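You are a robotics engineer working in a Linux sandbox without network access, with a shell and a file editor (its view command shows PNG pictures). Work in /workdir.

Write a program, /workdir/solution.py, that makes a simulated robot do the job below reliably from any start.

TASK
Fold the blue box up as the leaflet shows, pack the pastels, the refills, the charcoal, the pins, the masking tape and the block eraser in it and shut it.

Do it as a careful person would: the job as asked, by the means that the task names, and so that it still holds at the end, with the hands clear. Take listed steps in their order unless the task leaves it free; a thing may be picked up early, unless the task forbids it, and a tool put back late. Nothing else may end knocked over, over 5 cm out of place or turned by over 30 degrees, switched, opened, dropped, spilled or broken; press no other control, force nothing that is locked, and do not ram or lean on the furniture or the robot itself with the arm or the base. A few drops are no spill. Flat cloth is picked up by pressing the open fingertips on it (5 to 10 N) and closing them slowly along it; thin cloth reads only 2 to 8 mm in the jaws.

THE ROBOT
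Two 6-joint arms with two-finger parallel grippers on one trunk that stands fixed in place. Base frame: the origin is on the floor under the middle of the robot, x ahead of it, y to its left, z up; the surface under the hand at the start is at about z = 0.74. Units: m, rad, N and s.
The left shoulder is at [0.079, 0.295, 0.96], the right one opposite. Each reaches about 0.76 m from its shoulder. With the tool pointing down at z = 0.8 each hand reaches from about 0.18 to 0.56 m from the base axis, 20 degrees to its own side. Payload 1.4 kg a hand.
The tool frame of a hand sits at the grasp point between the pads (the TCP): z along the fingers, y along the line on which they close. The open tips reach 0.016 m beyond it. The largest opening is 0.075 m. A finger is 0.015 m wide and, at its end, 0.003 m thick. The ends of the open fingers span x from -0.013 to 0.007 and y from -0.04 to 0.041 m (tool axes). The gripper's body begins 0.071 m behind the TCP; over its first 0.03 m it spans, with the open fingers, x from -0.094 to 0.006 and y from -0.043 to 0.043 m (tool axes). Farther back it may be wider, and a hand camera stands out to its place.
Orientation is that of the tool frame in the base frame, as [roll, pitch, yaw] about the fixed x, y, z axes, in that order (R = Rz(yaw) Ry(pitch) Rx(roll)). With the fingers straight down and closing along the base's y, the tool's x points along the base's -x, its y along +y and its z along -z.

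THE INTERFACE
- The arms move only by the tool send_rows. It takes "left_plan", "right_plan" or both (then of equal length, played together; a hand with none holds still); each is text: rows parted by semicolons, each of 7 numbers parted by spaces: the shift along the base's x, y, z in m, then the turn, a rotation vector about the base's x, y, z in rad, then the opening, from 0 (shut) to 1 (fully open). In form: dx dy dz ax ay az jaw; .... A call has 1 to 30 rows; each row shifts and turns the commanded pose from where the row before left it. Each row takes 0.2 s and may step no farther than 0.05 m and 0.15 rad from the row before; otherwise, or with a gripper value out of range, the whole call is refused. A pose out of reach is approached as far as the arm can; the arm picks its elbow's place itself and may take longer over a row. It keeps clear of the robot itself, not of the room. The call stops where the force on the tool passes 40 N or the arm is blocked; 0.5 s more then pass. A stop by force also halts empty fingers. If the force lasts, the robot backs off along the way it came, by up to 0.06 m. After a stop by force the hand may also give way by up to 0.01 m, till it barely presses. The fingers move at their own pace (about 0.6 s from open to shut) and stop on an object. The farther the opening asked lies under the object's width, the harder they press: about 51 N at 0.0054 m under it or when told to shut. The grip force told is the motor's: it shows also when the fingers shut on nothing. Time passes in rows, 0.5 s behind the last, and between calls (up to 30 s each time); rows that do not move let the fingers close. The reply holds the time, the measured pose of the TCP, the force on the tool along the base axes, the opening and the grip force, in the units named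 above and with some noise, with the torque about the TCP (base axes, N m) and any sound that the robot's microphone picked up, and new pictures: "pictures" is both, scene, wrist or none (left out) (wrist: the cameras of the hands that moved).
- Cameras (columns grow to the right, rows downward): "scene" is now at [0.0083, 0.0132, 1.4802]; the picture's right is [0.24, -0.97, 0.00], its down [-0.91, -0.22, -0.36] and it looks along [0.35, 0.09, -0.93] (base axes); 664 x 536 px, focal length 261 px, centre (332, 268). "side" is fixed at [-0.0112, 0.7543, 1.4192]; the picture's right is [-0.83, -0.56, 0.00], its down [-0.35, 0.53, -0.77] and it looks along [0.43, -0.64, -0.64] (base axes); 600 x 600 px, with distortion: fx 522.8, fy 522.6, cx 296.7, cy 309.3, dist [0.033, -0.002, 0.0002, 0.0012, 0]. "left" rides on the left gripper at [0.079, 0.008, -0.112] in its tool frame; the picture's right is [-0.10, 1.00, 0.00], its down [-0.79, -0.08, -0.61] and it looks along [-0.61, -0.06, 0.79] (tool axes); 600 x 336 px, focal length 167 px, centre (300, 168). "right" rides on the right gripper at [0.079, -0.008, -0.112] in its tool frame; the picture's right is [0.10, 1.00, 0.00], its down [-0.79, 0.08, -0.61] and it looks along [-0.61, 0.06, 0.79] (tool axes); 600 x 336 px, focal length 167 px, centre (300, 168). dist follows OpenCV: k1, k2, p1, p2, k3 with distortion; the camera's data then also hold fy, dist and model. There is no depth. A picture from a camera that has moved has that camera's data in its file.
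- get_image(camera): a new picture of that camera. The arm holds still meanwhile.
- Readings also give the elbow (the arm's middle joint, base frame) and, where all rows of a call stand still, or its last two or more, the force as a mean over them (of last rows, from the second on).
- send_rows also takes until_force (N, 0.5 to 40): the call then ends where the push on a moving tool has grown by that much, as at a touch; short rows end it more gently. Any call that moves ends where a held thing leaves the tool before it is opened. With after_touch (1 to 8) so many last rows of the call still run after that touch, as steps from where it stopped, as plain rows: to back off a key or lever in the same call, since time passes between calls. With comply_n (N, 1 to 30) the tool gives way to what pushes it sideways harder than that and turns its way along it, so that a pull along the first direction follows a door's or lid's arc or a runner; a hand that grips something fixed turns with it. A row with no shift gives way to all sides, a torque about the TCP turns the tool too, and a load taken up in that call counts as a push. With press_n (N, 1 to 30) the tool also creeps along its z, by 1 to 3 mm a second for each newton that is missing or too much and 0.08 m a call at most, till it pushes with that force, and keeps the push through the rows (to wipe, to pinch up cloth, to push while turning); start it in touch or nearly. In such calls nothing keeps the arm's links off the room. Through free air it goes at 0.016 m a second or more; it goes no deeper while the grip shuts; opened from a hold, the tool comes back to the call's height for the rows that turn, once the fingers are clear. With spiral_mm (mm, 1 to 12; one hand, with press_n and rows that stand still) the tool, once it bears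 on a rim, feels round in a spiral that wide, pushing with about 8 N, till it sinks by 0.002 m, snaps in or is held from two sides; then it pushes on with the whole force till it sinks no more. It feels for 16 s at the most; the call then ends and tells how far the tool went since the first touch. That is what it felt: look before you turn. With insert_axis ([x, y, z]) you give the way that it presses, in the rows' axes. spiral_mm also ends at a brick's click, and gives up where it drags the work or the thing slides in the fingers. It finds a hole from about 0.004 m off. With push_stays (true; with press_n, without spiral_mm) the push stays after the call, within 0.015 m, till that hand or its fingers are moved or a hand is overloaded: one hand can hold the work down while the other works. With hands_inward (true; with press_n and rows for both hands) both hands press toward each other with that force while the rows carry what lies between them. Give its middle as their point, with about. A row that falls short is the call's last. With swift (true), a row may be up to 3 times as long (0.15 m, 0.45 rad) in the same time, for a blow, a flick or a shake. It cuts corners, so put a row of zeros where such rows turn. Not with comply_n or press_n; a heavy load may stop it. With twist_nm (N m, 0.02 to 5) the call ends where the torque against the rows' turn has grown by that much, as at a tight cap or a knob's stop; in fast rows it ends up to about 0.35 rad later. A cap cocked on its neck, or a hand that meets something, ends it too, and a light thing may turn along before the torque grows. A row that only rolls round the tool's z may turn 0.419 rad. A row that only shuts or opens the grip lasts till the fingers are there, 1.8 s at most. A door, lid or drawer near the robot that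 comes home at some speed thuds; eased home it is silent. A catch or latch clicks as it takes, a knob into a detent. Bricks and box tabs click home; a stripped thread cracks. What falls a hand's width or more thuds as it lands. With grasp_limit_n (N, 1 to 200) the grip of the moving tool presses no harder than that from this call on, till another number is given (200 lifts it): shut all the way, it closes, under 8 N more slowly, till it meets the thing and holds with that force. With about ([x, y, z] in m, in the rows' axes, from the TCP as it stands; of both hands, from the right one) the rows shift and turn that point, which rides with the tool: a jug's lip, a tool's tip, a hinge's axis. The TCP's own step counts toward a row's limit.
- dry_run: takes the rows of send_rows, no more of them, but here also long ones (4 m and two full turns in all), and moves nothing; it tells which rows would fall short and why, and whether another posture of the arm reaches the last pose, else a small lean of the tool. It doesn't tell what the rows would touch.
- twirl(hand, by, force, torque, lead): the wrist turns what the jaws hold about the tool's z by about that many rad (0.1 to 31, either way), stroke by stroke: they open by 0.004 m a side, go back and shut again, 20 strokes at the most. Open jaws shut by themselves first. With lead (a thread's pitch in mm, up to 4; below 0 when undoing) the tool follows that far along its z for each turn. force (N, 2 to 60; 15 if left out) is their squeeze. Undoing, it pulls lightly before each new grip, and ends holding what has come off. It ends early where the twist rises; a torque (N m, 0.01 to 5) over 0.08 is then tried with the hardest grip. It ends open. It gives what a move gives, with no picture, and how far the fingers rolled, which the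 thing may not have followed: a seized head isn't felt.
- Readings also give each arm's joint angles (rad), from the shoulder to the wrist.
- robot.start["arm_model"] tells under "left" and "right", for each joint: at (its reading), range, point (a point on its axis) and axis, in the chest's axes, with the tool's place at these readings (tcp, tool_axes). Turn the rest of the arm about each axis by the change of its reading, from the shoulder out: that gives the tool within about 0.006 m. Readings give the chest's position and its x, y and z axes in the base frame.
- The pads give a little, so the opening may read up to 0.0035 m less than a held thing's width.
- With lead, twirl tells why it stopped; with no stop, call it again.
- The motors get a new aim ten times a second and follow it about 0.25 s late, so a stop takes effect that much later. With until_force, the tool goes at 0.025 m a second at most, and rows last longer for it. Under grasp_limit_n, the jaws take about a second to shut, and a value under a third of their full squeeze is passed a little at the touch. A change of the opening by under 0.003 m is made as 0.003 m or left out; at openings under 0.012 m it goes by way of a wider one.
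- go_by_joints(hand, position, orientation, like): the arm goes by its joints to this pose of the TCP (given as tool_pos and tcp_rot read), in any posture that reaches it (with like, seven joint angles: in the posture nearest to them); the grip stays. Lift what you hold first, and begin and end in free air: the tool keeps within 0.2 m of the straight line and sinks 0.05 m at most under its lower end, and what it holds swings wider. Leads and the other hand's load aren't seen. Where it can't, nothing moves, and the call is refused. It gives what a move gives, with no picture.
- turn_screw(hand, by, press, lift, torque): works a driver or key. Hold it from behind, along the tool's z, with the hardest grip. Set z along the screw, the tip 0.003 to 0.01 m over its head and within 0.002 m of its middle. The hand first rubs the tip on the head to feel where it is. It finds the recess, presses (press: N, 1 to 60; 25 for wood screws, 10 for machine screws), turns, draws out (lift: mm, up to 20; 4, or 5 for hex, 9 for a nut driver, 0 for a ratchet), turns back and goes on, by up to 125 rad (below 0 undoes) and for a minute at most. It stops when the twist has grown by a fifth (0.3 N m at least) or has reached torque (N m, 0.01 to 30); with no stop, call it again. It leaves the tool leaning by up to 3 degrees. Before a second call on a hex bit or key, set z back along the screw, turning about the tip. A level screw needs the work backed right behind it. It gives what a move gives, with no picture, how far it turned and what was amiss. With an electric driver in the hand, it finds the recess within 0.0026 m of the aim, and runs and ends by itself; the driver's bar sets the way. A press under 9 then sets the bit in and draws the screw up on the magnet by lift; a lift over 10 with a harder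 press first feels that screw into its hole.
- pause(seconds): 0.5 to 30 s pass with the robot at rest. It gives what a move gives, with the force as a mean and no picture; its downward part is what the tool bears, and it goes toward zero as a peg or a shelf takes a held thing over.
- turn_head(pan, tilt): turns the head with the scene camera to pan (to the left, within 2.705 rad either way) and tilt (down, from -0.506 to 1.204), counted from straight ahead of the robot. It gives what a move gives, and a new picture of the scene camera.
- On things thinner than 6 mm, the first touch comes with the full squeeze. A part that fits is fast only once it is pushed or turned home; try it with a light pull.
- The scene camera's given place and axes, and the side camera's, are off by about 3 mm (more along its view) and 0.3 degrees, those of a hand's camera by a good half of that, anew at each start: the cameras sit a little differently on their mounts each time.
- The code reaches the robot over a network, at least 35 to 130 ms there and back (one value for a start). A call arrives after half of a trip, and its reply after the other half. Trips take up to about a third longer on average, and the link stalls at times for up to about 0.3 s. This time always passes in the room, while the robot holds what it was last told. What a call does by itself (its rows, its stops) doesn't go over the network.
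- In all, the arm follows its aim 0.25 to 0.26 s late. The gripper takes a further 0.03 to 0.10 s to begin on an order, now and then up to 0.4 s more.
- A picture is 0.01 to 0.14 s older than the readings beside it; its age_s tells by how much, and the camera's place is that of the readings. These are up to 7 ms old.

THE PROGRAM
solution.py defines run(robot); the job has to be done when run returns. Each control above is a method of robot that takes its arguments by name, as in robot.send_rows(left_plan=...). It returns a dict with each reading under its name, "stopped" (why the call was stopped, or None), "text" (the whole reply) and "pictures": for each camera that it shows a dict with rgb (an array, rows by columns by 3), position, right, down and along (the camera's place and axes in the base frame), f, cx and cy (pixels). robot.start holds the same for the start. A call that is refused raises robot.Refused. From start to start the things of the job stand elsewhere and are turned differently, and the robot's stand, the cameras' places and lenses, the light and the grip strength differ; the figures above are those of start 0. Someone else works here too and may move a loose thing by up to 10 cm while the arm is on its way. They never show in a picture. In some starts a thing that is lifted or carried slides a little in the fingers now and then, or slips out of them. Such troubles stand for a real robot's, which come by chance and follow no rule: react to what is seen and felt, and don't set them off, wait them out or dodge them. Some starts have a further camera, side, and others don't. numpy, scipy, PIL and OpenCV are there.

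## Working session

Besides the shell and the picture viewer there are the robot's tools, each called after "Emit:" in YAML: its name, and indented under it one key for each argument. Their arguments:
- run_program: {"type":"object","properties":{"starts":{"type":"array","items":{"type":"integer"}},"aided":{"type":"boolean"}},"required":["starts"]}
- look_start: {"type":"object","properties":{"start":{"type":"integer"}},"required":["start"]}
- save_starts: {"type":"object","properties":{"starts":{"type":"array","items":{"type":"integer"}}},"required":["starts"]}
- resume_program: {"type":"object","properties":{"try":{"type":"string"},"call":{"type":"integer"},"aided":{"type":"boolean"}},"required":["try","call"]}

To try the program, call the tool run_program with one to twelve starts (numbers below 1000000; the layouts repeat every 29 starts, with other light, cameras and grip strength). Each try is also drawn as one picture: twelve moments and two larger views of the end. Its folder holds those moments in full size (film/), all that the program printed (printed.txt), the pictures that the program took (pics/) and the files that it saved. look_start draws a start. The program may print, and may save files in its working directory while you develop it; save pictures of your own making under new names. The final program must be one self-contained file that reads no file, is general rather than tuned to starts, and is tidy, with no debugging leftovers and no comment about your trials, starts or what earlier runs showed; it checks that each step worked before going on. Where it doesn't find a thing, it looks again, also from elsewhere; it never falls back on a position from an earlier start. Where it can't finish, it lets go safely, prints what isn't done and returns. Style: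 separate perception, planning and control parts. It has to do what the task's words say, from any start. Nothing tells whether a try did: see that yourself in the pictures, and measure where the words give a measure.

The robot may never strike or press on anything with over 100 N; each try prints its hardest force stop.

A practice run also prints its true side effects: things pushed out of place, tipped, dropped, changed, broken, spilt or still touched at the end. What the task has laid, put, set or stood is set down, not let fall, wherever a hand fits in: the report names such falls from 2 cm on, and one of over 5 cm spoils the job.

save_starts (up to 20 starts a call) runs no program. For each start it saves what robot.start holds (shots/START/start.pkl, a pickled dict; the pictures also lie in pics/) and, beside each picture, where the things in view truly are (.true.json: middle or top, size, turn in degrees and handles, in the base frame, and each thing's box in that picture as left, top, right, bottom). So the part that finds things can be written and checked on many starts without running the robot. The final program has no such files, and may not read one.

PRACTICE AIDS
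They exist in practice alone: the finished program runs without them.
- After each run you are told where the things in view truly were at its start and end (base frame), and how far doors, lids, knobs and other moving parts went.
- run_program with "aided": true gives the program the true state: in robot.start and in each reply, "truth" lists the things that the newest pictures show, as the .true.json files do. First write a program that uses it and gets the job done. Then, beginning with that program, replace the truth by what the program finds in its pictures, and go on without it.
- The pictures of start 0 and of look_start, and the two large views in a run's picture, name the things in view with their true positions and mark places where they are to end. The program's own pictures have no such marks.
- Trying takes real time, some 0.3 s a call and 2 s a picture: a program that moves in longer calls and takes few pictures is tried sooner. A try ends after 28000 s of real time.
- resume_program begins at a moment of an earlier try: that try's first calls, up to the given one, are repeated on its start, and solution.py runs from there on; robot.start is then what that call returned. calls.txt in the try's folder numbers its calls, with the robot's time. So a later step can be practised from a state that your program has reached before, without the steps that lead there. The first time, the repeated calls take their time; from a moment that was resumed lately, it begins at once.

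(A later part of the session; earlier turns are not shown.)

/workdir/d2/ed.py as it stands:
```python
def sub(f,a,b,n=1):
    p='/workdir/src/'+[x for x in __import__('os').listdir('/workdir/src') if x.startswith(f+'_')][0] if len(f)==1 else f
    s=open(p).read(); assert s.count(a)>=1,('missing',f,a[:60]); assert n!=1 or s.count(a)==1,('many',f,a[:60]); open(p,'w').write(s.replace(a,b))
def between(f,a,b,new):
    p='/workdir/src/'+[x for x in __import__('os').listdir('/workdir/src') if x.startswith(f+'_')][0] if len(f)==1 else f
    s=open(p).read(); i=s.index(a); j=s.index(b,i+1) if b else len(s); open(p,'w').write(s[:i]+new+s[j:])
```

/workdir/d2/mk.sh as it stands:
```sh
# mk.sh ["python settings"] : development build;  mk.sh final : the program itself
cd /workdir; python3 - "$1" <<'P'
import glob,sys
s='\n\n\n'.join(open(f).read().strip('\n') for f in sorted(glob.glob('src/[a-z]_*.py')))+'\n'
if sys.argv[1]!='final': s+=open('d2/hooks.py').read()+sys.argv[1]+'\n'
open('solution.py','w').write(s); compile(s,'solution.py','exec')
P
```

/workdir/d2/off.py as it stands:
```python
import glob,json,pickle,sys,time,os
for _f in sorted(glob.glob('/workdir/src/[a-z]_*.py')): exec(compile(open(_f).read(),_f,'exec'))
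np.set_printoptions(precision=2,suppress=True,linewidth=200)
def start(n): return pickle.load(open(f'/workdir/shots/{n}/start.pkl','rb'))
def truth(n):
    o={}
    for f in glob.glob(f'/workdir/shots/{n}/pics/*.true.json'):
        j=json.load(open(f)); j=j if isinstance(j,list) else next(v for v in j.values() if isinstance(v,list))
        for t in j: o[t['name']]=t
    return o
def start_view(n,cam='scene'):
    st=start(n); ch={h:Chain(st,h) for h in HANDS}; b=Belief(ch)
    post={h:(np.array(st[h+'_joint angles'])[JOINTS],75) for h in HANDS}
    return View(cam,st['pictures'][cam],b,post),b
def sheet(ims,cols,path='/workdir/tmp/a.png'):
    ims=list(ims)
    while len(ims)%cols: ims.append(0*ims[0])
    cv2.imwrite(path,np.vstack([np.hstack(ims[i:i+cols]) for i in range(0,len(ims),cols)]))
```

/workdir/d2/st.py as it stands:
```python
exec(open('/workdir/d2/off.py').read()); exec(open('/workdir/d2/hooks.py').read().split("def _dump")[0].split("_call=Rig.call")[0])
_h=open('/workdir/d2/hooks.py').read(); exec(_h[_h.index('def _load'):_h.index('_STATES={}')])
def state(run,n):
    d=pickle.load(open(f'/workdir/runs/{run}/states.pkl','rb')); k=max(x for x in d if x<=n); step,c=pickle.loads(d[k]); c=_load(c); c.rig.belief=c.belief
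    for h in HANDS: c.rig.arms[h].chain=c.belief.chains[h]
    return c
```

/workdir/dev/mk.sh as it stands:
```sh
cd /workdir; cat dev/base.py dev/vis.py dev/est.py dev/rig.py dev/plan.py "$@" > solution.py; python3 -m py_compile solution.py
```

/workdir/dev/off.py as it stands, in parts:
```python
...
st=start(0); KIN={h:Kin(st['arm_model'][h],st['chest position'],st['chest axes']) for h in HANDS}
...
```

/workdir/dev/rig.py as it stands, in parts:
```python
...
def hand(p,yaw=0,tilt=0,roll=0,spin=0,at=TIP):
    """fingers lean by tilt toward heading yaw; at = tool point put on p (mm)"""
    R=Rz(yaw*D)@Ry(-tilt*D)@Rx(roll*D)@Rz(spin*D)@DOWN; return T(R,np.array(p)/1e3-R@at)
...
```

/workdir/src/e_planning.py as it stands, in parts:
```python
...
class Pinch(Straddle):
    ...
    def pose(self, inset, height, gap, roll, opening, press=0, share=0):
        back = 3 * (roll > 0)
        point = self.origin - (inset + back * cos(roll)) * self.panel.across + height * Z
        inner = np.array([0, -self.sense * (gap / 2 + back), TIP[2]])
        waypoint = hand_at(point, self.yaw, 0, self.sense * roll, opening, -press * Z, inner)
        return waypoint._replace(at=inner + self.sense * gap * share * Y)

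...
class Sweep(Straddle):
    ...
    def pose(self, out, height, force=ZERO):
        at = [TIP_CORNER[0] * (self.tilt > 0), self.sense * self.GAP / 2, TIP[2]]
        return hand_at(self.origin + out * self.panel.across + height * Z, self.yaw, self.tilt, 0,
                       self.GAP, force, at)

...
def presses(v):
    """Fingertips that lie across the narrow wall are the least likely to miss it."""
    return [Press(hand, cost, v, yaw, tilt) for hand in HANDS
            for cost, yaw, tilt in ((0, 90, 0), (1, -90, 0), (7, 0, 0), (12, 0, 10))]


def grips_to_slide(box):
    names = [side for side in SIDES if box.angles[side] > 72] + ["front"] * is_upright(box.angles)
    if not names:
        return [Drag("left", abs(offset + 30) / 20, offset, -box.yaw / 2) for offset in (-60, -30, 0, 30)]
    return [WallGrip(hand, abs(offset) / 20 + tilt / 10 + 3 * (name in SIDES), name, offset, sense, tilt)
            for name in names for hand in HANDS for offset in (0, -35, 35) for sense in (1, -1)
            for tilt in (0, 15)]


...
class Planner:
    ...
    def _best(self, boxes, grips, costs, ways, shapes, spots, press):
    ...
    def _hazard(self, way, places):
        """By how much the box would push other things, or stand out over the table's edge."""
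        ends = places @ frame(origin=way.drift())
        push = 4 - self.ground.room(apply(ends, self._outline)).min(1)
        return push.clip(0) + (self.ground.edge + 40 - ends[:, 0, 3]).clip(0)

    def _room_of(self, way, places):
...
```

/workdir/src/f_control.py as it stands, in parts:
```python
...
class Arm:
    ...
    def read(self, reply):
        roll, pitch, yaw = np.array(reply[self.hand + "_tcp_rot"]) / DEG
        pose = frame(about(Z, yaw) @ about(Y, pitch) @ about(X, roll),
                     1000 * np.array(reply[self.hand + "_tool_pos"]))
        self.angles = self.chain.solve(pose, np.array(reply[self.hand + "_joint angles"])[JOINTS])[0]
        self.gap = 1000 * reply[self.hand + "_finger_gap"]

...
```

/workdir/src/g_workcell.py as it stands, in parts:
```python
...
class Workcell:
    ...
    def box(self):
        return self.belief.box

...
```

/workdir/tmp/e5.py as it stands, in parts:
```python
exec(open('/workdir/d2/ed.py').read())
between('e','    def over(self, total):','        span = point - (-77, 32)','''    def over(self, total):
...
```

```bash
cd /workdir; cat runs/12[1-3]_*/trace.txt | cut -c1-170
```

```text
#285 STEP 0 x
#285 Press  room 20 hand=right cost=0 tilt=0   
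#287   see press_home:2678 r 203/206 box 394,-56,-3 (err -0.9,2.4,0.5) !top=87/80 !inn=92/99 
#294   sink press_home:2680 tip -3,-64,49.8 F 8 G 35 g 0.0 top=79.9 inn=99.1 lid=None
#295   sink press_home:2681 tip -5,-66,45.3 F 26 G 36 g 0.0 top=91.0 inn=88.1 lid=None
#299   see measure:2402 l 201/206 box 394,-59,-3 (err 0.2,-0.6,0.6) fro=90/89 !nfe=84/90 s1.00
#299 => @285 press_home (-67, 24) box 394,-59,-3 (err 0.2,-0.6,0.6) fro=90/89 !nfe=84/90
#637 STEP 0 x
#637 Press  room 20 hand=right cost=0 tilt=0   
#640   see press_home:2678 r 291/295 box 367,-38,-5 (err 1.5,5.9,-0.1) !top=88/82 !inn=90/97 
#646   sink press_home:2680 tip -1,-67,49.5 F 7 G 39 g 0.0 top=81.6 inn=97.4 lid=94.0
#647   sink press_home:2681 tip -3,-68,45.2 F 28 G 40 g 0.0 top=89.8 inn=90.7 lid=92.7
#650   see measure:2402 r 194/194 box 367,-39,-5 (err 2.2,4.5,-0.2) fro=90/89 s1.00
#650 => @637 press_home (-67, 24) box 367,-39,-5 (err 2.2,4.5,-0.2) fro=90/89
#724 STEP 0 x
#724 Press  room 20 hand=right cost=0 tilt=0   -> 375,-60,0 by WallGrip
#727   see slide:2517 r 235/238 box 389,-77,7 (err 5.7,-3.7,0.3) !top=91/80 !inn=90/99 !nfe=81/90 
#731 FORCE slide:2519 {'left': [0.6, -0.1, -0.5], 'right': [-0.7, -1.9, 33.2]}
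#732 TROUBLE Trouble the wall is not between the fingers
#736   see measure:2402 r 173/178 box 391,-75,7 (err 8.1,-2.8,0.4) fro=90/90 !top=91/80 !inn=90/100 !nfe=82/90 s0.96
#736 => @724 press_home (-67, 24) box 391,-75,7 (err 8.1,-2.8,0.4) fro=90/90 !top=91/80 !inn=90/100 !nfe=82/90
```

```bash
cd /workdir; python3 - <<'P'
exec(open('/workdir/d2/ed.py').read())
sub('e','''def grips_to_slide(box):
''','''def grips_to_slide(box):
    if box.angles["back"] > 60:     # the lid covers the walls
        return []
''')
P
cat > tmp/t1.py <<'P'
exec(open('/workdir/d2/st.py').read())
import re,glob
for r in sorted(glob.glob('/workdir/runs/117_*')+glob.glob('/workdir/runs/10[68]_*')):
    out=[]
    for m in re.finditer(r'=> @(\d+) press_home \(-69',open(r+'/trace.txt').read()):
        c=state(r.split('/')[-1],int(m[1])); P=c.planner; w=presses(-67)
        rooms=[P._room_of(x,c.box.pose[None])[0][0] for x in w]; p=P._best([c.box],[None],[0],w,(),(),0)
        out.append('%s%d room %.0f haz %.0f (%s)'%(p.way.hand[0],p.way.yaw,p.room,P._hazard(w[0],c.box.pose[None])[0],' '.join('%.0f'%min(x,30) for x in rooms[4:7])))
    if out: print(r[-3:],' | '.join(out))
P
python3 tmp/t1.py
```

```text
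113 r90 room 20 haz 0 (28 6 28) | r90 room 20 haz 0 (28 9 28)
114 r90 room 20 haz 0 (28 28 28) | r90 room 20 haz 6 (28 4 28)
115 r90 room 20 haz 0 (28 28 28) | r90 room 20 haz 0 (28 28 28)
118 r90 room 20 haz 0 (28 28 28) | r90 room 20 haz 0 (28 -99 28)
119 r90 room 20 haz 0 (28 28 28) | r90 room 20 haz 0 (28 28 28)
120 r90 room 20 haz 0 (28 28 28) | r90 room 20 haz 0 (28 28 28)
122 r90 room 20 haz 0 (28 24 28) | r90 room 20 haz 0 (28 28 28)
123 r90 room 20 haz 0 (28 28 28) | r90 room 20 haz 0 (28 28 28)
137 r90 room 20 haz 0 (28 11 28) | r90 room 20 haz 0 (28 27 28)
143 r90 room 20 haz 0 (28 28 28) | r90 room 20 haz 10 (28 28 28)
148 r90 room 20 haz 0 (28 28 28) | r90 room 20 haz 0 (28 28 28)
124 r90 room 20 haz 2 (28 -99 28) | r90 room 20 haz 0 (28 -99 28)
150 r90 room 20 haz 6 (28 -99 28) | r90 room 20 haz 0 (28 28 28)
151 r90 room 20 haz 0 (28 28 28) | r90 room 20 haz 0 (28 28 28)
152 r90 room 20 haz 2 (28 -99 28) | r90 room 20 haz 0 (28 11 28)
172 r90 room 20 haz 0 (28 28 -99) | r90 room 20 haz 2 (28 14 28)
174 r90 room 20 haz 0 (28 24 28) | r90 room 20 haz 0 (28 28 28)
175 r90 room 20 haz 0 (28 8 28) | r90 room 20 haz 0 (28 28 28)
177 r90 room 20 haz 0 (28 28 28) | r90 room 20 haz 0 (28 28 28)
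```

```bash
cd /workdir; bash d2/mk.sh "AID=False"; python3 -c "import solution" && echo ok
```

```text
ok
```

Emit:
run_program:
  starts: [184,185,186,187,188,189,190,191,192,193]
  aided: true

```text
start 184: the program ran to its end; ended at 1753 s after 814 calls; force stops 1, the hardest at 44 N; side effects: none; picture: runs/124_start184/film.png
truly, at the start (base frame, m): blue box middle [0.499, -0.008, 0.741], turned 2.0 degrees; pastels middle [0.362, 0.369, 0.753], turned -64.0 degrees; blue box inside top [0.499, -0.006, 0.743], turned 2.0 degrees; refills middle [0.41, -0.303, 0.753], turned -89.0 degrees; charcoal middle [0.441, 0.4, 0.753], turned -74.0 degrees; pins middle [0.495, -0.307, 0.753], turned -99.0 degrees; masking tape middle [0.52, 0.431, 0.754], turned -65.0 degrees; block eraser middle [0.58, -0.311, 0.753], turned -90.0 degrees; blue box left lid wing middle [0.381, 0.181, 0.741], turned to 0.0 degrees (shut 90.0, open 0.0); blue box left back ear middle [0.375, 0.084, 0.741], turned to 0.0 degrees (shut 90.0, open 0.0); blue box lid middle [0.491, 0.182, 0.741], turned to 0.0 degrees (shut 90.0, open 0.0); blue box left side middle [0.379, -0.013, 0.741], turned to 0.0 degrees (shut 90.0, open 0.0); blue box lid flap middle [0.487, 0.27, 0.741], turned to 0.0 degrees (shut 90.0, open 0.0); blue box back wall middle [0.495, 0.09, 0.741], turned to -0.0 degrees (shut 90.0, open 0.0); cork pad middle [0.495, -0.307, 0.742], turned -93.0 degrees; felt pad middle [0.441, 0.4, 0.742], turned -68.0 degrees
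truly, at the end (base frame, m): blue box middle [0.355, -0.095, 0.741], turned -7.0 degrees; pastels middle [0.316, -0.066, 0.751], turned -6.0 degrees; blue box inside top [0.355, -0.094, 0.743], turned -7.0 degrees; refills middle [0.396, -0.115, 0.751], turned -7.0 degrees; charcoal middle [0.309, -0.117, 0.751], turned -7.0 degrees; pins middle [0.419, -0.078, 0.751], turned -135.0 degrees; masking tape middle [0.38, -0.055, 0.752], turned -72.0 degrees; block eraser middle [0.393, -0.145, 0.751], turned -1.0 degrees; felt pad middle [0.441, 0.4, 0.742], turned -68.0 degrees; blue box wall top middle [0.347, -0.166, 0.789], turned to 76.6 degrees (shut 90.0, open 0.0); blue box left front ear middle [0.28, -0.158, 0.766], turned to 89.6 degrees (shut 90.0, open 0.0); blue box front wall middle [0.346, -0.169, 0.765], turned to 89.6 degrees (shut 90.0, open 0.0); cork pad middle [0.495, -0.307, 0.742], turned -93.0 degrees; blue box inner wall middle [0.347, -0.162, 0.767], turned to 102.2 degrees (shut 90.0, open 0.0); blue box lid flap middle [0.382, 0.141, 0.829], turned to 72.4 degrees (shut 90.0, open 0.0); blue box right front ear middle [0.414, -0.173, 0.766], turned to 89.6 degrees (shut 90.0, open 0.0)
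truly, parts that move: blue box left lid wing turns from 90 (shut) to 0 (open) degrees: 0 at the start, 0 to 148.8 on the way, 86.1 at the end; blue box left back ear turns from 90 (shut) to 0 (open) degrees: 0 at the start, -23.7 to 156.7 on the way, 88.9 at the end; blue box lid turns from 90 (shut) to 0 (open) degrees: 0 at the start, -0.9 to 36.5 on the way, 27.1 at the end; blue box left side turns from 90 (shut) to 0 (open) degrees: 0 at the start, 0 to 146.3 on the way, 89 at the end; blue box lid flap turns from 90 (shut) to 0 (open) degrees: 0 at the start, 0 to 140.5 on the way, 72.4 at the end; blue box back wall turns from 90 (shut) to 0 (open) degrees: -0 at the start, -1.4 to 3.1 on the way, 2 at the end; blue box left front ear turns from 90 (shut) to 0 (open) degrees: -0 at the start, -23.3 to 143.5 on the way, 89.6 at the end; blue box front wall turns from 90 (shut) to 0 (open) degrees: -0 at the start, -0.2 to 90.5 on the way, 89.6 at the end
| 0@12 pi:22 sw:86 | 1@77 pi:17 sw:87 | 2@111 <l:83 sw:88 | 3@135 <l:85 sw:86 | 4@158 tu:83 | 5@177 tu:84 | 6@196 tu:91 | 7@213 tu:87 | 8@242 pi:4 pi:16 cr:22/27,71/44,12/35 tu:89,97/74,86/104 pr:91 | 9@370 pi:18 sw:72 | 10@402 pi:9 pi:24 sw:87 | 11@459 [Trouble stopped in row 10 (left hand): the force on the tool passed ] pi:0 pi:17 [Trouble row 15 (row 15: the arm would meet the other arm; short by 0] sw:18 [Trouble row 14 (row 14: the arm would meet the other arm; short by 0] sw:18 sw:91 | 12@537 pas:+6-3 y0 | 13@558 ref:+3+1 y0 | 14@577 cha:+2-1 y0 | 15@598 pin:-0+2 y0 | 16@616 mas:+4-1 y0 | 17@637 blo:+3+0 y3 | 18@656 <l:86 | 19@659 <l:91 | 20@661 | 21@663 li:13/3 pu:19/2 pu:19/2 pu:20/2 pu:18/2 pu:18/2 pu:18/2 pu:18/2 FAILED t=1753 cpu=167

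start 185: the program ran to its end; ended at 2010 s after 891 calls; force stops 2, the hardest at 45 N; side effects: none; picture: runs/124_start185/film.png
truly, at the start (base frame, m): blue box middle [0.442, -0.112, 0.741], turned 6.0 degrees; pastels middle [0.335, 0.273, 0.753], turned -92.0 degrees; blue box inside top [0.442, -0.111, 0.743], turned 6.0 degrees; refills middle [0.307, -0.39, 0.753], turned -79.0 degrees; charcoal middle [0.42, 0.265, 0.753], turned -102.0 degrees; pins middle [0.392, -0.38, 0.753], turned -89.0 degrees; masking tape middle [0.504, 0.256, 0.754], turned -93.0 degrees; block eraser middle [0.476, -0.37, 0.753], turned -80.0 degrees; blue box left front ear middle [0.334, -0.225, 0.741], turned to -0.0 degrees (shut 90.0, open 0.0); blue box left lid wing middle [0.311, 0.067, 0.741], turned to 0.0 degrees (shut 90.0, open 0.0); blue box front wall middle [0.453, -0.21, 0.741], turned to -0.0 degrees (shut 90.0, open 0.0); blue box wall top middle [0.456, -0.236, 0.741], turned to -0.0 degrees (shut 90.0, open 0.0); blue box inner wall middle [0.459, -0.262, 0.741], turned to 0.0 degrees (shut 90.0, open 0.0); blue box left back ear middle [0.312, -0.029, 0.741], turned to 0.0 degrees (shut 90.0, open 0.0); blue box left side middle [0.323, -0.126, 0.741], turned to 0.0 degrees (shut 90.0, open 0.0); cork pad middle [0.392, -0.38, 0.742], turned -83.0 degrees
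truly, at the end (base frame, m): blue box middle [0.372, -0.102, 0.741], turned -3.0 degrees; pastels middle [0.327, -0.075, 0.751], turned -2.0 degrees; blue box inside top [0.372, -0.1, 0.743], turned -3.0 degrees; refills middle [0.415, -0.121, 0.751], turned -3.0 degrees; charcoal middle [0.329, -0.131, 0.751], turned -4.0 degrees; pins middle [0.435, -0.077, 0.751], turned -122.0 degrees; masking tape middle [0.391, -0.06, 0.752], turned -93.0 degrees; block eraser middle [0.412, -0.151, 0.751], turned -1.0 degrees; cork pad middle [0.392, -0.38, 0.742], turned -83.0 degrees; felt pad middle [0.42, 0.276, 0.742], turned -92.0 degrees; blue box wall top middle [0.368, -0.173, 0.789], turned to 90.0 degrees (shut 90.0, open 0.0); blue box left front ear middle [0.301, -0.17, 0.765], turned to 89.6 degrees (shut 90.0, open 0.0); blue box front wall middle [0.368, -0.176, 0.765], turned to 89.4 degrees (shut 90.0, open 0.0); blue box inner wall middle [0.369, -0.169, 0.765], turned to 90.6 degrees (shut 90.0, open 0.0); blue box lid flap middle [0.369, -0.165, 0.767], turned to 84.5 degrees (shut 90.0, open 0.0); blue box right front ear middle [0.436, -0.176, 0.765], turned to 89.6 degrees (shut 90.0, open 0.0)
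truly, parts that move: blue box left front ear turns from 90 (shut) to 0 (open) degrees: -0 at the start, -27 to 146 on the way, 89.6 at the end; blue box left lid wing turns from 90 (shut) to 0 (open) degrees: 0 at the start, 0 to 154.5 on the way, 89.6 at the end; blue box front wall turns from 90 (shut) to 0 (open) degrees: -0 at the start, -0.2 to 90.6 on the way, 89.4 at the end; blue box wall top turns from 90 (shut) to 0 (open) degrees: -0 at the start, -6.1 to 111.9 on the way, 90 at the end; blue box inner wall turns from 90 (shut) to 0 (open) degrees: 0 at the start, -26.9 to 112.1 on the way, 90.6 at the end; blue box left back ear turns from 90 (shut) to 0 (open) degrees: 0 at the start, -27.5 to 156.2 on the way, 89.7 at the end; blue box left side turns from 90 (shut) to 0 (open) degrees: 0 at the start, 0 to 147.5 on the way, 89.1 at the end; blue box lid flap turns from 90 (shut) to 0 (open) degrees: 0 at the start, 0 to 140.9 on the way, 84.5 at the end
| 0@12 pi:16 sw:87 | 1@51 pi:13 pi:26 sw:86 | 2@105 <l:85 | 3@111 <l:87 | 4@113 tu:86 | 5@132 tu:84 | 6@151 tu:90 | 7@169 [Trouble stopped in row 2 (left hand): the force on the tool passed i] tu:-3 [Trouble stopped in row 4 (left hand): the force on the tool passed i] tu:90/-3 | 8@187 pi:9/12 pi:20 cr:26,68/44,12/35 tu:53,15/44,93/66 cr:31,67/60,9/16 [Trouble the inner wall does not come home] tu:52,18/61,82/38 cr:40,28/52,32/10 [Trouble the inner wall does not come home] tu:56/50,6/52,85/35 cr:44/35,8/63,57/11 [Trouble the inner wall does not come home] tu:61/51,9/63,80/25 cr:41,40/56,22/6 tu:89,106/79,20/100 pr:90 | 9@546 pi:20 sw:74 | 10@582 pi:19 sw:89 | 11@631 pi:19 sw:91 | 12@665 [Slipped stopped in row 4 (left hand): the held thing left the tool; ] pas:+5-3 y1 | 13@696 ref:+4+0 y3 | 14@715 cha:+6-5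 y1 | 15@735 pin:-1+2 y0 | 16@754 mas:+0-1 y0 | 17@772 blo:+2+1 y1 | 18@791 <l:91 | 19@797 <l:91 | 20@800 | 21@802 [Trouble row 1 (row 1: the arm can't take that pose from this posture] li:13 pu:41/28 | 22@841 cl:94,90 pr:90/95 pr:88/94 | END@890 t=2010 cpu=210

start 186: the program ran to its end; ended at 1911 s after 876 calls; force stops 0; side effects: none; picture: runs/124_start186/film.png
truly, at the start (base frame, m): blue box middle [0.494, -0.007, 0.741], turned 9.0 degrees; pastels middle [0.398, 0.354, 0.753], turned -83.0 degrees; blue box inside top [0.493, -0.005, 0.743], turned 9.0 degrees; refills middle [0.422, -0.255, 0.753], turned -165.0 degrees; charcoal middle [0.483, 0.359, 0.753], turned -93.0 degrees; pins middle [0.439, -0.338, 0.753], turned -175.0 degrees; masking tape middle [0.568, 0.364, 0.754], turned -84.0 degrees; block eraser middle [0.456, -0.421, 0.753], turned -166.0 degrees; blue box left lid wing middle [0.354, 0.166, 0.741], turned to 0.0 degrees (shut 90.0, open 0.0); blue box left back ear middle [0.36, 0.07, 0.741], turned to 0.0 degrees (shut 90.0, open 0.0); blue box left front ear middle [0.391, -0.125, 0.741], turned to -0.0 degrees (shut 90.0, open 0.0); blue box lid middle [0.463, 0.181, 0.741], turned to 0.0 degrees (shut 90.0, open 0.0); blue box left side middle [0.375, -0.026, 0.741], turned to 0.0 degrees (shut 90.0, open 0.0); blue box back wall middle [0.478, 0.089, 0.741], turned to -0.0 degrees (shut 90.0, open 0.0); blue box lid flap middle [0.449, 0.268, 0.741], turned to 0.0 degrees (shut 90.0, open 0.0); blue box wall top middle [0.514, -0.13, 0.741], turned to -0.0 degrees (shut 90.0, open 0.0)
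truly, at the end (base frame, m): blue box middle [0.374, -0.025, 0.741], turned -12.0 degrees; pastels middle [0.335, 0.01, 0.751], turned -11.0 degrees; blue box inside top [0.375, -0.023, 0.743], turned -12.0 degrees; refills middle [0.415, -0.049, 0.751], turned 168.0 degrees; charcoal middle [0.328, -0.041, 0.751], turned -11.0 degrees; pins middle [0.444, -0.014, 0.751], turned -28.0 degrees; masking tape middle [0.404, 0.011, 0.752], turned 139.0 degrees; block eraser middle [0.407, -0.072, 0.751], turned -10.0 degrees; cork pad middle [0.426, -0.357, 0.742], turned -159.0 degrees; blue box lid flap middle [0.422, 0.204, 0.832], turned to 75.2 degrees (shut 90.0, open 0.0); blue box left lid wing middle [0.321, 0.164, 0.794], turned to 93.3 degrees (shut 90.0, open 0.0); felt pad middle [0.508, 0.375, 0.742], turned -87.0 degrees; blue box lid middle [0.411, 0.152, 0.778], turned to 31.4 degrees (shut 90.0, open 0.0); blue box wall top middle [0.36, -0.094, 0.789], turned to 82.4 degrees (shut 90.0, open 0.0); blue box front wall middle [0.359, -0.097, 0.765], turned to 89.4 degrees (shut 90.0, open 0.0); blue box left front ear middle [0.294, -0.08, 0.765], turned to 89.6 degrees (shut 90.0, open 0.0)
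truly, parts that move: blue box left lid wing turns from 90 (shut) to 0 (open) degrees: 0 at the start, 0 to 158.1 on the way, 93.3 at the end; blue box left back ear turns from 90 (shut) to 0 (open) degrees: 0 at the start, -33.8 to 156.8 on the way, 89.9 at the end; blue box left front ear turns from 90 (shut) to 0 (open) degrees: -0 at the start, -33.3 to 146.8 on the way, 89.6 at the end; blue box lid turns from 90 (shut) to 0 (open) degrees: 0 at the start, -0.2 to 46.4 on the way, 31.4 at the end; blue box left side turns from 90 (shut) to 0 (open) degrees: 0 at the start, 0 to 149.7 on the way, 89.1 at the end; blue box back wall turns from 90 (shut) to 0 (open) degrees: -0 at the start, -1.7 to 3.2 on the way, 0 at the end; blue box lid flap turns from 90 (shut) to 0 (open) degrees: 0 at the start, 0 to 145.6 on the way, 75.2 at the end; blue box wall top turns from 90 (shut) to 0 (open) degrees: -0 at the start, -1.7 to 91.2 on the way, 82.4 at the end
| 0@12 pi:18 sw:84 sw:89 | 1@116 pi:17 sw:93/86 | 2@152 <l:88 | 3@154 <l:86 | 4@156 tu:85 | 5@183 tu:83 | 6@212 tu:89 | 7@232 tu:89 | 8@253 pi:7/10 pi:17 cr:29/33,65/42,16/35 tu:52,-4/42,99/64 cr:27,46/50,28/20 tu:89,87/83,14/96 pr:90 | 9@431 pi:20 sw:74 | 10@469 pi:12 pi:25 sw:84 sw:92 | 11@545 pi:19 [Trouble row 22 (row 22: the arm would meet the other arm; short by 0] sw:19 sw:89 | 12@600 pas:+3-0 y0 | 13@619 ref:+2-1 y0 | 14@638 cha:+3+1 y2 | 15@659 pin:+1+2 y0 | 16@678 mas:+6-1 y0 | 17@701 blo:-0+5 y4 | 18@721 <l:93 | 19@724 <l:88 | 20@726 | 21@731 li:13/-0 pu:17/-0 pu:20/-0 pu:21/-0 pu:21/-0 pu:20/0 pu:21/-0 pu:22/0 FAILED t=1911 cpu=157

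start 187: the program ran to its end; ended at 1639 s after 739 calls; force stops 0; side effects: none; picture: runs/124_start187/film.png
truly, at the start (base frame, m): blue box middle [0.424, -0.102, 0.741], turned -13.0 degrees; pastels middle [0.472, 0.266, 0.753], turned 94.0 degrees; blue box inside top [0.424, -0.1, 0.743], turned -13.0 degrees; refills middle [0.271, -0.377, 0.753], turned -87.0 degrees; charcoal middle [0.387, 0.266, 0.753], turned 84.0 degrees; pins middle [0.356, -0.379, 0.753], turned -97.0 degrees; masking tape middle [0.302, 0.265, 0.754], turned 93.0 degrees; block eraser middle [0.441, -0.381, 0.753], turned -88.0 degrees; blue box left back ear middle [0.329, 0.019, 0.741], turned to 0.0 degrees (shut 90.0, open 0.0); blue box left lid wing middle [0.36, 0.111, 0.741], turned to 0.0 degrees (shut 90.0, open 0.0); blue box left side middle [0.307, -0.075, 0.741], turned to 0.0 degrees (shut 90.0, open 0.0); blue box left front ear middle [0.285, -0.173, 0.741], turned to -0.0 degrees (shut 90.0, open 0.0); blue box inner wall middle [0.39, -0.249, 0.741], turned to 0.0 degrees (shut 90.0, open 0.0); blue box wall top middle [0.396, -0.224, 0.741], turned to -0.0 degrees (shut 90.0, open 0.0); blue box front wall middle [0.402, -0.197, 0.741], turned to -0.0 degrees (shut 90.0, open 0.0); blue box lid middle [0.466, 0.083, 0.741], turned to 0.0 degrees (shut 90.0, open 0.0)
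truly, at the end (base frame, m): blue box middle [0.368, -0.089, 0.741], turned 0.0 degrees; pastels middle [0.324, -0.063, 0.751], turned 0.0 degrees; blue box inside top [0.368, -0.087, 0.743], turned 0.0 degrees; refills middle [0.408, -0.096, 0.751], turned 0.0 degrees; charcoal middle [0.338, -0.117, 0.751], turned 1.0 degrees; pins middle [0.424, -0.065, 0.751], turned -98.0 degrees; masking tape middle [0.385, -0.049, 0.752], turned 93.0 degrees; block eraser middle [0.412, -0.131, 0.751], turned 1.0 degrees; cork pad middle [0.356, -0.379, 0.742], turned -91.0 degrees; felt pad middle [0.387, 0.276, 0.742], turned 91.0 degrees; blue box left front ear middle [0.3, -0.159, 0.765], turned to 89.6 degrees (shut 90.0, open 0.0); blue box wall top middle [0.368, -0.16, 0.789], turned to 89.4 degrees (shut 90.0, open 0.0); rocker button middle [0.53, -0.53, 0.748], turned -90.0 degrees; blue box front wall middle [0.368, -0.163, 0.765], turned to 89.4 degrees (shut 90.0, open 0.0); blue box inner wall middle [0.368, -0.156, 0.765], turned to 89.7 degrees (shut 90.0, open 0.0); blue box lid flap middle [0.368, -0.152, 0.77], turned to 87.0 degrees (shut 90.0, open 0.0)
truly, parts that move: blue box left back ear turns from 90 (shut) to 0 (open) degrees: 0 at the start, -37.7 to 156.9 on the way, 90.1 at the end; blue box left lid wing turns from 90 (shut) to 0 (open) degrees: 0 at the start, 0 to 149.1 on the way, 87.7 at the end; blue box left side turns from 90 (shut) to 0 (open) degrees: 0 at the start, 0 to 150.7 on the way, 89.6 at the end; blue box left front ear turns from 90 (shut) to 0 (open) degrees: -0 at the start, -37.2 to 145.8 on the way, 89.6 at the end; blue box inner wall turns from 90 (shut) to 0 (open) degrees: 0 at the start, 0 to 112.3 on the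 way, 89.7 at the end; blue box wall top turns from 90 (shut) to 0 (open) degrees: -0 at the start, -2.1 to 91.6 on the way, 89.4 at the end; blue box front wall turns from 90 (shut) to 0 (open) degrees: -0 at the start, -0.3 to 90.5 on the way, 89.4 at the end; blue box lid turns from 90 (shut) to 0 (open) degrees: 0 at the start, -0.3 to 94 on the way, 92.6 at the end
| 0@12 pi:13 pi:22 sw:86 | 1@58 pi:8 pi:22 sw:84 sw:87 | 2@134 <l:84 sw:88 | 3@161 <l:87 | 4@164 tu:85 | 5@184 tu:84 | 6@204 tu:90 | 7@221 tu:89 | 8@249 pi:10/13 pi:13/18 pi:25 cr:29,64/51,16/28 tu:89,99/79,68/100 pr:90 | 9@399 pi:18 sw:76 | 10@439 pi:10 pi:26 sw:87 | 11@487 pi:15 sw:91 | 12@520 pas:+6-2 y0 | 13@538 ref:+2-1 y2 | 14@557 cha:+16-1 y2 | 15@587 pin:-5-1 y0 | 16@607 mas:+1-4 y0 | 17@626 blo:+3+5 y2 | 18@644 <l:87 | 19@647 <l:90 | 20@649 | 21@651 li:14 pu:41/38 | 22@687 cl:95,86/93 pr:85/94 pr:93 | END@738 t=1639 cpu=180

start 188: the program ran to its end; ended at 1602 s after 738 calls; force stops 0; side effects: none; picture: runs/124_start188/film.png
truly, at the start (base frame, m): blue box middle [0.481, 0.011, 0.741], turned 3.0 degrees; pastels middle [0.65, 0.408, 0.753], turned 94.0 degrees; blue box inside top [0.481, 0.012, 0.743], turned 3.0 degrees; refills middle [0.379, -0.25, 0.753], turned -91.0 degrees; charcoal middle [0.565, 0.409, 0.753], turned 84.0 degrees; pins middle [0.464, -0.258, 0.753], turned -101.0 degrees; masking tape middle [0.48, 0.41, 0.754], turned 93.0 degrees; block eraser middle [0.548, -0.266, 0.753], turned -92.0 degrees; cork pad middle [0.464, -0.258, 0.742], turned -95.0 degrees; square button middle [0.63, -0.485, 0.748], turned -90.0 degrees; rocker button middle [0.63, -0.43, 0.748], turned -90.0 degrees; handset back shell middle [0.603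, -0.64, 0.75], turned -90.0 degrees; big round button middle [0.68, -0.485, 0.748], turned -90.0 degrees; square button middle [0.68, -0.43, 0.748], turned -90.0 degrees; blue box lid flap middle [0.466, 0.289, 0.741], turned to 0.0 degrees (shut 90.0, open 0.0); blue box left lid wing middle [0.361, 0.197, 0.741], turned to 0.0 degrees (shut 90.0, open 0.0)
truly, at the end (base frame, m): blue box middle [0.363, -0.068, 0.741], turned -7.0 degrees; pastels middle [0.322, -0.039, 0.751], turned 173.0 degrees; blue box inside top [0.363, -0.066, 0.743], turned -7.0 degrees; refills middle [0.4, -0.09, 0.751], turned -6.0 degrees; charcoal middle [0.315, -0.09, 0.751], turned 173.0 degrees; pins middle [0.432, -0.054, 0.751], turned 41.0 degrees; masking tape middle [0.384, -0.028, 0.752], turned 173.0 degrees; block eraser middle [0.399, -0.118, 0.751], turned -5.0 degrees; cork pad middle [0.464, -0.258, 0.742], turned -95.0 degrees; blue box wall top middle [0.354, -0.138, 0.789], turned to 88.0 degrees (shut 90.0, open 0.0); blue box left front ear middle [0.287, -0.13, 0.765], turned to 89.6 degrees (shut 90.0, open 0.0); blue box front wall middle [0.354, -0.142, 0.765], turned to 89.4 degrees (shut 90.0, open 0.0); blue box inner wall middle [0.355, -0.135, 0.766], turned to 91.1 degrees (shut 90.0, open 0.0); blue box lid flap middle [0.355, -0.13, 0.77], turned to 87.0 degrees (shut 90.0, open 0.0); felt pad middle [0.565, 0.409, 0.742], turned 90.0 degrees; blue box right front ear middle [0.421, -0.147, 0.765], turned to 89.6 degrees (shut 90.0, open 0.0)
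truly, parts that move: blue box lid flap turns from 90 (shut) to 0 (open) degrees: 0 at the start, 0 to 144.9 on the way, 87 at the end; blue box left lid wing turns from 90 (shut) to 0 (open) degrees: 0 at the start, 0 to 146.3 on the way, 87.7 at the end; blue box lid turns from 90 (shut) to 0 (open) degrees: 0 at the start, -0.7 to 94.3 on the way, 92.5 at the end; blue box left back ear turns from 90 (shut) to 0 (open) degrees: 0 at the start, -49.2 to 157 on the way, 89.4 at the end; blue box left front ear turns from 90 (shut) to 0 (open) degrees: -0 at the start, -49.2 to 146.2 on the way, 89.6 at the end; blue box front wall turns from 90 (shut) to 0 (open) degrees: -0 at the start, -0.4 to 90.5 on the way, 89.4 at the end; blue box wall top turns from 90 (shut) to 0 (open) degrees: -0 at the start, -5.8 to 97.7 on the way, 88 at the end; blue box inner wall turns from 90 (shut) to 0 (open) degrees: 0 at the start, 0 to 115.1 on the way, 91.1 at the end
| 0@12 pi:15 sw:87 | 1@88 pi:13 pi:25 sw:89/85 | 2@149 <l:84 sw:90 | 3@178 <l:87 | 4@183 tu:84 | 5@202 tu:84 | 6@220 tu:91 | 7@248 tu:88 | 8@268 pi:4/10 pi:10/14 pi:22 cr:34/31,49/54,31 tu:87,97/80,14/99 pr:90 | 9@399 pi:21 sw:76 | 10@429 pi:9 pi:24 sw:85 | 11@486 pi:14 sw:90 | 12@521 pas:+5-1 y1 | 13@541 ref:-1-0 y1 | 14@559 cha:+1-1 y1 | 15@579 pin:+2-1 y0 | 16@598 [Trouble no sign of the masking tape] mas:-3-1 y0 | 17@626 blo:+1+5 y7 | 18@646 <l:85 | 19@649 <l:90 | 20@651 | 21@653 li:12 pu:37 | 22@688 cl:87,93 pr:88/94 pr:96/92 | END@737 t=1602 cpu=165

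start 189: the program ran to its end; ended at 1634 s after 759 calls; force stops 0; side effects: none; picture: runs/124_start189/film.png
truly, at the start (base frame, m): blue box middle [0.461, -0.035, 0.741], turned 5.0 degrees; pastels middle [0.296, 0.383, 0.753], turned -89.0 degrees; blue box inside top [0.461, -0.033, 0.743], turned 5.0 degrees; refills middle [0.513, -0.318, 0.753], turned -76.0 degrees; charcoal middle [0.381, 0.378, 0.753], turned -99.0 degrees; pins middle [0.597, -0.304, 0.753], turned -86.0 degrees; masking tape middle [0.466, 0.373, 0.754], turned -90.0 degrees; block eraser middle [0.681, -0.289, 0.753], turned -77.0 degrees; felt pad middle [0.381, 0.378, 0.742], turned -93.0 degrees; blue box lid flap middle [0.435, 0.242, 0.741], turned to 0.0 degrees (shut 90.0, open 0.0); square button middle [0.58, -0.485, 0.748], turned -90.0 degrees; rocker button middle [0.58, -0.43, 0.748], turned -90.0 degrees; blue box left front ear middle [0.351, -0.145, 0.741], turned to -0.0 degrees (shut 90.0, open 0.0); handset back shell middle [0.553, -0.64, 0.75], turned -90.0 degrees; blue box left lid wing middle [0.334, 0.147, 0.741], turned to 0.0 degrees (shut 90.0, open 0.0); blue box inner wall middle [0.476, -0.185, 0.741], turned to 0.0 degrees (shut 90.0, open 0.0)
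truly, at the end (base frame, m): blue box middle [0.371, -0.082, 0.741], turned 0.0 degrees; pastels middle [0.324, -0.057, 0.751], turned 0.0 degrees; blue box inside top [0.371, -0.08, 0.743], turned 0.0 degrees; refills middle [0.413, -0.1, 0.751], turned 0.0 degrees; charcoal middle [0.33, -0.11, 0.751], turned -1.0 degrees; pins middle [0.434, -0.062, 0.751], turned -115.0 degrees; masking tape middle [0.387, -0.041, 0.752], turned -90.0 degrees; block eraser middle [0.409, -0.133, 0.751], turned 1.0 degrees; felt pad middle [0.381, 0.378, 0.742], turned -93.0 degrees; blue box lid flap middle [0.373, 0.146, 0.844], turned to 74.0 degrees (shut 90.0, open 0.0); blue box left front ear middle [0.302, -0.152, 0.766], turned to 89.6 degrees (shut 90.0, open 0.0); blue box wall top middle [0.37, -0.153, 0.789], turned to 77.2 degrees (shut 90.0, open 0.0); blue box front wall middle [0.37, -0.156, 0.765], turned to 89.5 degrees (shut 90.0, open 0.0); blue box inner wall middle [0.37, -0.149, 0.767], turned to 101.7 degrees (shut 90.0, open 0.0); blue box left lid wing middle [0.28, 0.089, 0.802], turned to 88.7 degrees (shut 90.0, open 0.0); rocker button middle [0.58, -0.43, 0.748], turned -90.0 degrees
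truly, parts that move: blue box lid flap turns from 90 (shut) to 0 (open) degrees: 0 at the start, 0 to 144.2 on the way, 74 at the end; blue box left front ear turns from 90 (shut) to 0 (open) degrees: -0 at the start, -22.1 to 145.9 on the way, 89.6 at the end; blue box left lid wing turns from 90 (shut) to 0 (open) degrees: 0 at the start, 0 to 152.9 on the way, 88.7 at the end; blue box inner wall turns from 90 (shut) to 0 (open) degrees: 0 at the start, -0.1 to 112.5 on the way, 101.7 at the end; blue box lid turns from 90 (shut) to 0 (open) degrees: 0 at the start, -0.1 to 30.7 on the way, 29.8 at the end; blue box front wall turns from 90 (shut) to 0 (open) degrees: -0 at the start, -0.3 to 90.5 on the way, 89.5 at the end; blue box wall top turns from 90 (shut) to 0 (open) degrees: -0 at the start, -0.9 to 90 on the way, 77.2 at the end; blue box back wall turns from 90 (shut) to 0 (open) degrees: -0 at the start, -0.8 to 5.9 on the way, 5.5 at the end
| 0@12 pi:18 sw:90/86 | 1@81 pi:16 sw:75 sw:87 | 2@139 <l:87 | 3@142 <l:86 | 4@145 tu:84 | 5@167 tu:84 | 6@186 tu:90 | 7@205 tu:90 | 8@236 pi:3 pi:14 pi:26/23 cr:29,69/46,11/34 tu:88,107/74,62/105 pr:91 | 9@367 pi:17 sw:75 | 10@400 pi:16 sw:89 | 11@448 pi:15 sw:89 | 12@482 pas:+2+0 y0 | 13@502 ref:+1+0 y2 | 14@521 cha:+6-1 y4 | 15@541 pin:+0-2 y0 | 16@559 mas:+0-1 y0 | 17@579 blo:-2-5 y1 | 18@599 <l:90 | 19@602 <l:88 | 20@604 [Trouble no hand gets at the charcoal] | 21@612 li:13/6 pu:27/5 pu:27/5 pu:27/5 pu:26/6 pu:23/6 pu:26/6 pu:26/6 FAILED t=1634 cpu=184

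start 190: the program ran to its end; ended at 1144 s after 507 calls; force stops 0; side effects: none; picture: runs/124_start190/film.png
truly, at the start (base frame, m): blue box middle [0.465, -0.056, 0.741], turned -19.0 degrees; pastels middle [0.431, 0.383, 0.753], turned -84.0 degrees; blue box inside top [0.465, -0.054, 0.743], turned -19.0 degrees; refills middle [0.592, -0.382, 0.753], turned 81.0 degrees; charcoal middle [0.516, 0.386, 0.753], turned -94.0 degrees; pins middle [0.509, -0.364, 0.753], turned 71.0 degrees; masking tape middle [0.601, 0.389, 0.754], turned -85.0 degrees; block eraser middle [0.427, -0.345, 0.753], turned 80.0 degrees; cork pad middle [0.509, -0.364, 0.742], turned 77.0 degrees; square button middle [0.58, -0.535, 0.748], turned -90.0 degrees; rocker button middle [0.58, -0.48, 0.748], turned -90.0 degrees; handset back shell middle [0.553, -0.69, 0.75], turned -90.0 degrees; felt pad middle [0.516, 0.386, 0.742], turned -88.0 degrees; big round button middle [0.63, -0.535, 0.748], turned -90.0 degrees; square button middle [0.63, -0.48, 0.748], turned -90.0 degrees; blue box inner wall middle [0.415, -0.198, 0.741], turned to 0.0 degrees (shut 90.0, open 0.0)
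truly, at the end (base frame, m): blue box middle [0.374, -0.079, 0.741], turned 6.0 degrees; pastels middle [0.325, -0.06, 0.751], turned 6.0 degrees; blue box inside top [0.374, -0.078, 0.743], turned 6.0 degrees; refills middle [0.549, -0.374, 0.753], turned 81.0 degrees; charcoal middle [0.516, 0.386, 0.753], turned -94.0 degrees; pins middle [0.509, -0.364, 0.753], turned 71.0 degrees; masking tape middle [0.601, 0.389, 0.754], turned -85.0 degrees; block eraser middle [0.426, -0.345, 0.753], turned 80.0 degrees; cork pad middle [0.509, -0.364, 0.742], turned 77.0 degrees; blue box lid flap middle [0.346, 0.183, 0.76], turned to 75.9 degrees (shut 90.0, open 0.0); blue box left front ear middle [0.315, -0.157, 0.765], turned to 89.6 degrees (shut 90.0, open 0.0); felt pad middle [0.516, 0.386, 0.742], turned -88.0 degrees; blue box wall top middle [0.382, -0.15, 0.789], turned to 89.9 degrees (shut 90.0, open 0.0); blue box front wall middle [0.382, -0.153, 0.765], turned to 89.4 degrees (shut 90.0, open 0.0); blue box inner wall middle [0.381, -0.146, 0.765], turned to 89.2 degrees (shut 90.0, open 0.0); rocker button middle [0.58, -0.48, 0.748], turned -90.0 degrees
truly, parts that move: blue box inner wall turns from 90 (shut) to 0 (open) degrees: 0 at the start, 0 to 112 on the way, 89.2 at the end; blue box wall top turns from 90 (shut) to 0 (open) degrees: -0 at the start, -2.3 to 103.2 on the way, 89.9 at the end; blue box left lid wing turns from 90 (shut) to 0 (open) degrees: 0 at the start, 0 to 150.6 on the way, 87.6 at the end; blue box left front ear turns from 90 (shut) to 0 (open) degrees: -0 at the start, -24.7 to 146.3 on the way, 89.6 at the end; blue box front wall turns from 90 (shut) to 0 (open) degrees: -0 at the start, -0.5 to 90.4 on the way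, 89.4 at the end; blue box lid turns from 90 (shut) to 0 (open) degrees: 0 at the start, -0.1 to 2.4 on the way, 0.1 at the end; blue box back wall turns from 90 (shut) to 0 (open) degrees: -0 at the start, -2.4 to 2 on the way, -0 at the end; blue box lid flap turns from 90 (shut) to 0 (open) degrees: 0 at the start, 0 to 146.3 on the way, 75.9 at the end
| 0@12 pi:21 sw:87 | 1@71 pi:16 sw:85 sw:89 | 2@130 <l:88 | 3@132 <l:87 | 4@134 tu:85 | 5@154 tu:84 | 6@174 tu:91 | 7@194 tu:88 | 8@215 pi:4 pi:16 cr:41/32,14/54,59/27 tu:89,100/80,12/99 pr:90 | 9@316 pi:22 sw:77 | 10@353 pi:7 pi:25 sw:88 | 11@421 pi:18 sw:88 | 12@457 pas:+3-1 y0 | 13@478 [Trouble no sign of the refills] [Trouble no hand gets at the refills] [Trouble no hand gets at the refills] [Trouble no hand gets at the refills] [Trouble no hand gets at the refills] [Trouble no hand gets at the refills] [Trouble no hand gets at the refills] [Trouble no hand gets at the refills] [Trouble no hand gets at the refills] [Trouble no hand gets at the refills] [Trouble no hand gets at the refills] [Trouble no hand gets at the refills] FAILED t=1143 cpu=163

start 191: the program ran to its end; ended at 1626 s after 709 calls; force stops 0; side effects: none; picture: runs/124_start191/film.png
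truly, at the start (base frame, m): blue box middle [0.427, -0.032, 0.741], turned -19.0 degrees; pastels middle [0.414, 0.355, 0.753], turned -94.0 degrees; blue box inside top [0.427, -0.031, 0.743], turned -19.0 degrees; refills middle [0.405, -0.332, 0.753], turned 138.0 degrees; charcoal middle [0.498, 0.343, 0.753], turned -104.0 degrees; pins middle [0.343, -0.391, 0.753], turned 128.0 degrees; masking tape middle [0.583, 0.33, 0.754], turned -95.0 degrees; block eraser middle [0.282, -0.449, 0.753], turned 137.0 degrees; blue box left back ear middle [0.344, 0.098, 0.741], turned to 0.0 degrees (shut 90.0, open 0.0); blue box left side middle [0.313, 0.007, 0.741], turned to 0.0 degrees (shut 90.0, open 0.0); blue box left lid wing middle [0.385, 0.186, 0.741], turned to 0.0 degrees (shut 90.0, open 0.0); blue box left front ear middle [0.281, -0.088, 0.741], turned to -0.0 degrees (shut 90.0, open 0.0); blue box wall top middle [0.386, -0.15, 0.741], turned to -0.0 degrees (shut 90.0, open 0.0); blue box inner wall middle [0.378, -0.175, 0.741], turned to 0.0 degrees (shut 90.0, open 0.0); blue box front wall middle [0.395, -0.125, 0.741], turned to -0.0 degrees (shut 90.0, open 0.0); blue box back wall middle [0.458, 0.06, 0.741], turned to -0.0 degrees (shut 90.0, open 0.0)
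truly, at the end (base frame, m): blue box middle [0.379, -0.102, 0.741], turned 2.0 degrees; pastels middle [0.333, -0.079, 0.751], turned 2.0 degrees; blue box inside top [0.378, -0.1, 0.743], turned 2.0 degrees; refills middle [0.42, -0.118, 0.751], turned -177.0 degrees; charcoal middle [0.341, -0.131, 0.751], turned 3.0 degrees; pins middle [0.434, -0.078, 0.751], turned 130.0 degrees; masking tape middle [0.397, -0.06, 0.752], turned 29.0 degrees; block eraser middle [0.425, -0.141, 0.751], turned 4.0 degrees; cork pad middle [0.343, -0.391, 0.742], turned 134.0 degrees; blue box left front ear middle [0.314, -0.176, 0.765], turned to 89.6 degrees (shut 90.0, open 0.0); blue box wall top middle [0.382, -0.173, 0.789], turned to 89.7 degrees (shut 90.0, open 0.0); felt pad middle [0.498, 0.343, 0.742], turned -98.0 degrees; rocker button middle [0.53, -0.48, 0.748], turned -90.0 degrees; blue box front wall middle [0.382, -0.176, 0.765], turned to 89.4 degrees (shut 90.0, open 0.0); blue box inner wall middle [0.381, -0.169, 0.765], turned to 89.4 degrees (shut 90.0, open 0.0); square button middle [0.53, -0.535, 0.748], turned -90.0 degrees
truly, parts that move: blue box left back ear turns from 90 (shut) to 0 (open) degrees: 0 at the start, -40.5 to 155.9 on the way, 90 at the end; blue box left side turns from 90 (shut) to 0 (open) degrees: 0 at the start, 0 to 151.4 on the way, 89.7 at the end; blue box left lid wing turns from 90 (shut) to 0 (open) degrees: 0 at the start, 0 to 148.9 on the way, 87.7 at the end; blue box left front ear turns from 90 (shut) to 0 (open) degrees: -0 at the start, -40 to 146 on the way, 89.6 at the end; blue box wall top turns from 90 (shut) to 0 (open) degrees: -0 at the start, -4.7 to 91 on the way, 89.7 at the end; blue box inner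 wall turns from 90 (shut) to 0 (open) degrees: 0 at the start, 0 to 111 on the way, 89.4 at the end; blue box front wall turns from 90 (shut) to 0 (open) degrees: -0 at the start, -0.2 to 90.5 on the way, 89.4 at the end; blue box back wall turns from 90 (shut) to 0 (open) degrees: -0 at the start, -0.9 to 90.6 on the way, 87.8 at the end
| 0@12 pi:8 pi:19 sw:85 sw:91 | 1@85 pi:15 sw:62 sw:83 sw:88 | 2@181 <l:93/89 | 3@186 <l:88 | 4@188 tu:84 | 5@207 tu:84 | 6@226 tu:89 | 7@244 tu:90 | 8@263 pi:4 pi:18 cr:28,69/48,13/32 tu:90,71/79,86/100 pr:92 | 9@360 pi:19 sw:76 | 10@404 pi:11 pi:25 sw:88 | 11@455 pi:17 sw:90 | 12@493 pas:+5-1 y2 | 13@512 ref:+1-0 y2 | 14@531 cha:+7-1 y2 | 15@551 pin:-5-1 y0 | 16@570 mas:+5-1 y0 | 17@591 blo:+1+6 y1 | 18@610 <l:87 | 19@616 <l:89 | 20@619 | 21@621 li:13 pu:37 | 22@656 cl:90,94 pr:85/95 pr:92 | END@708 t=1626 cpu=138

start 192: the program ran to its end; ended at 1837 s after 841 calls; force stops 1, the hardest at 52 N; side effects: none; picture: runs/124_start192/film.png
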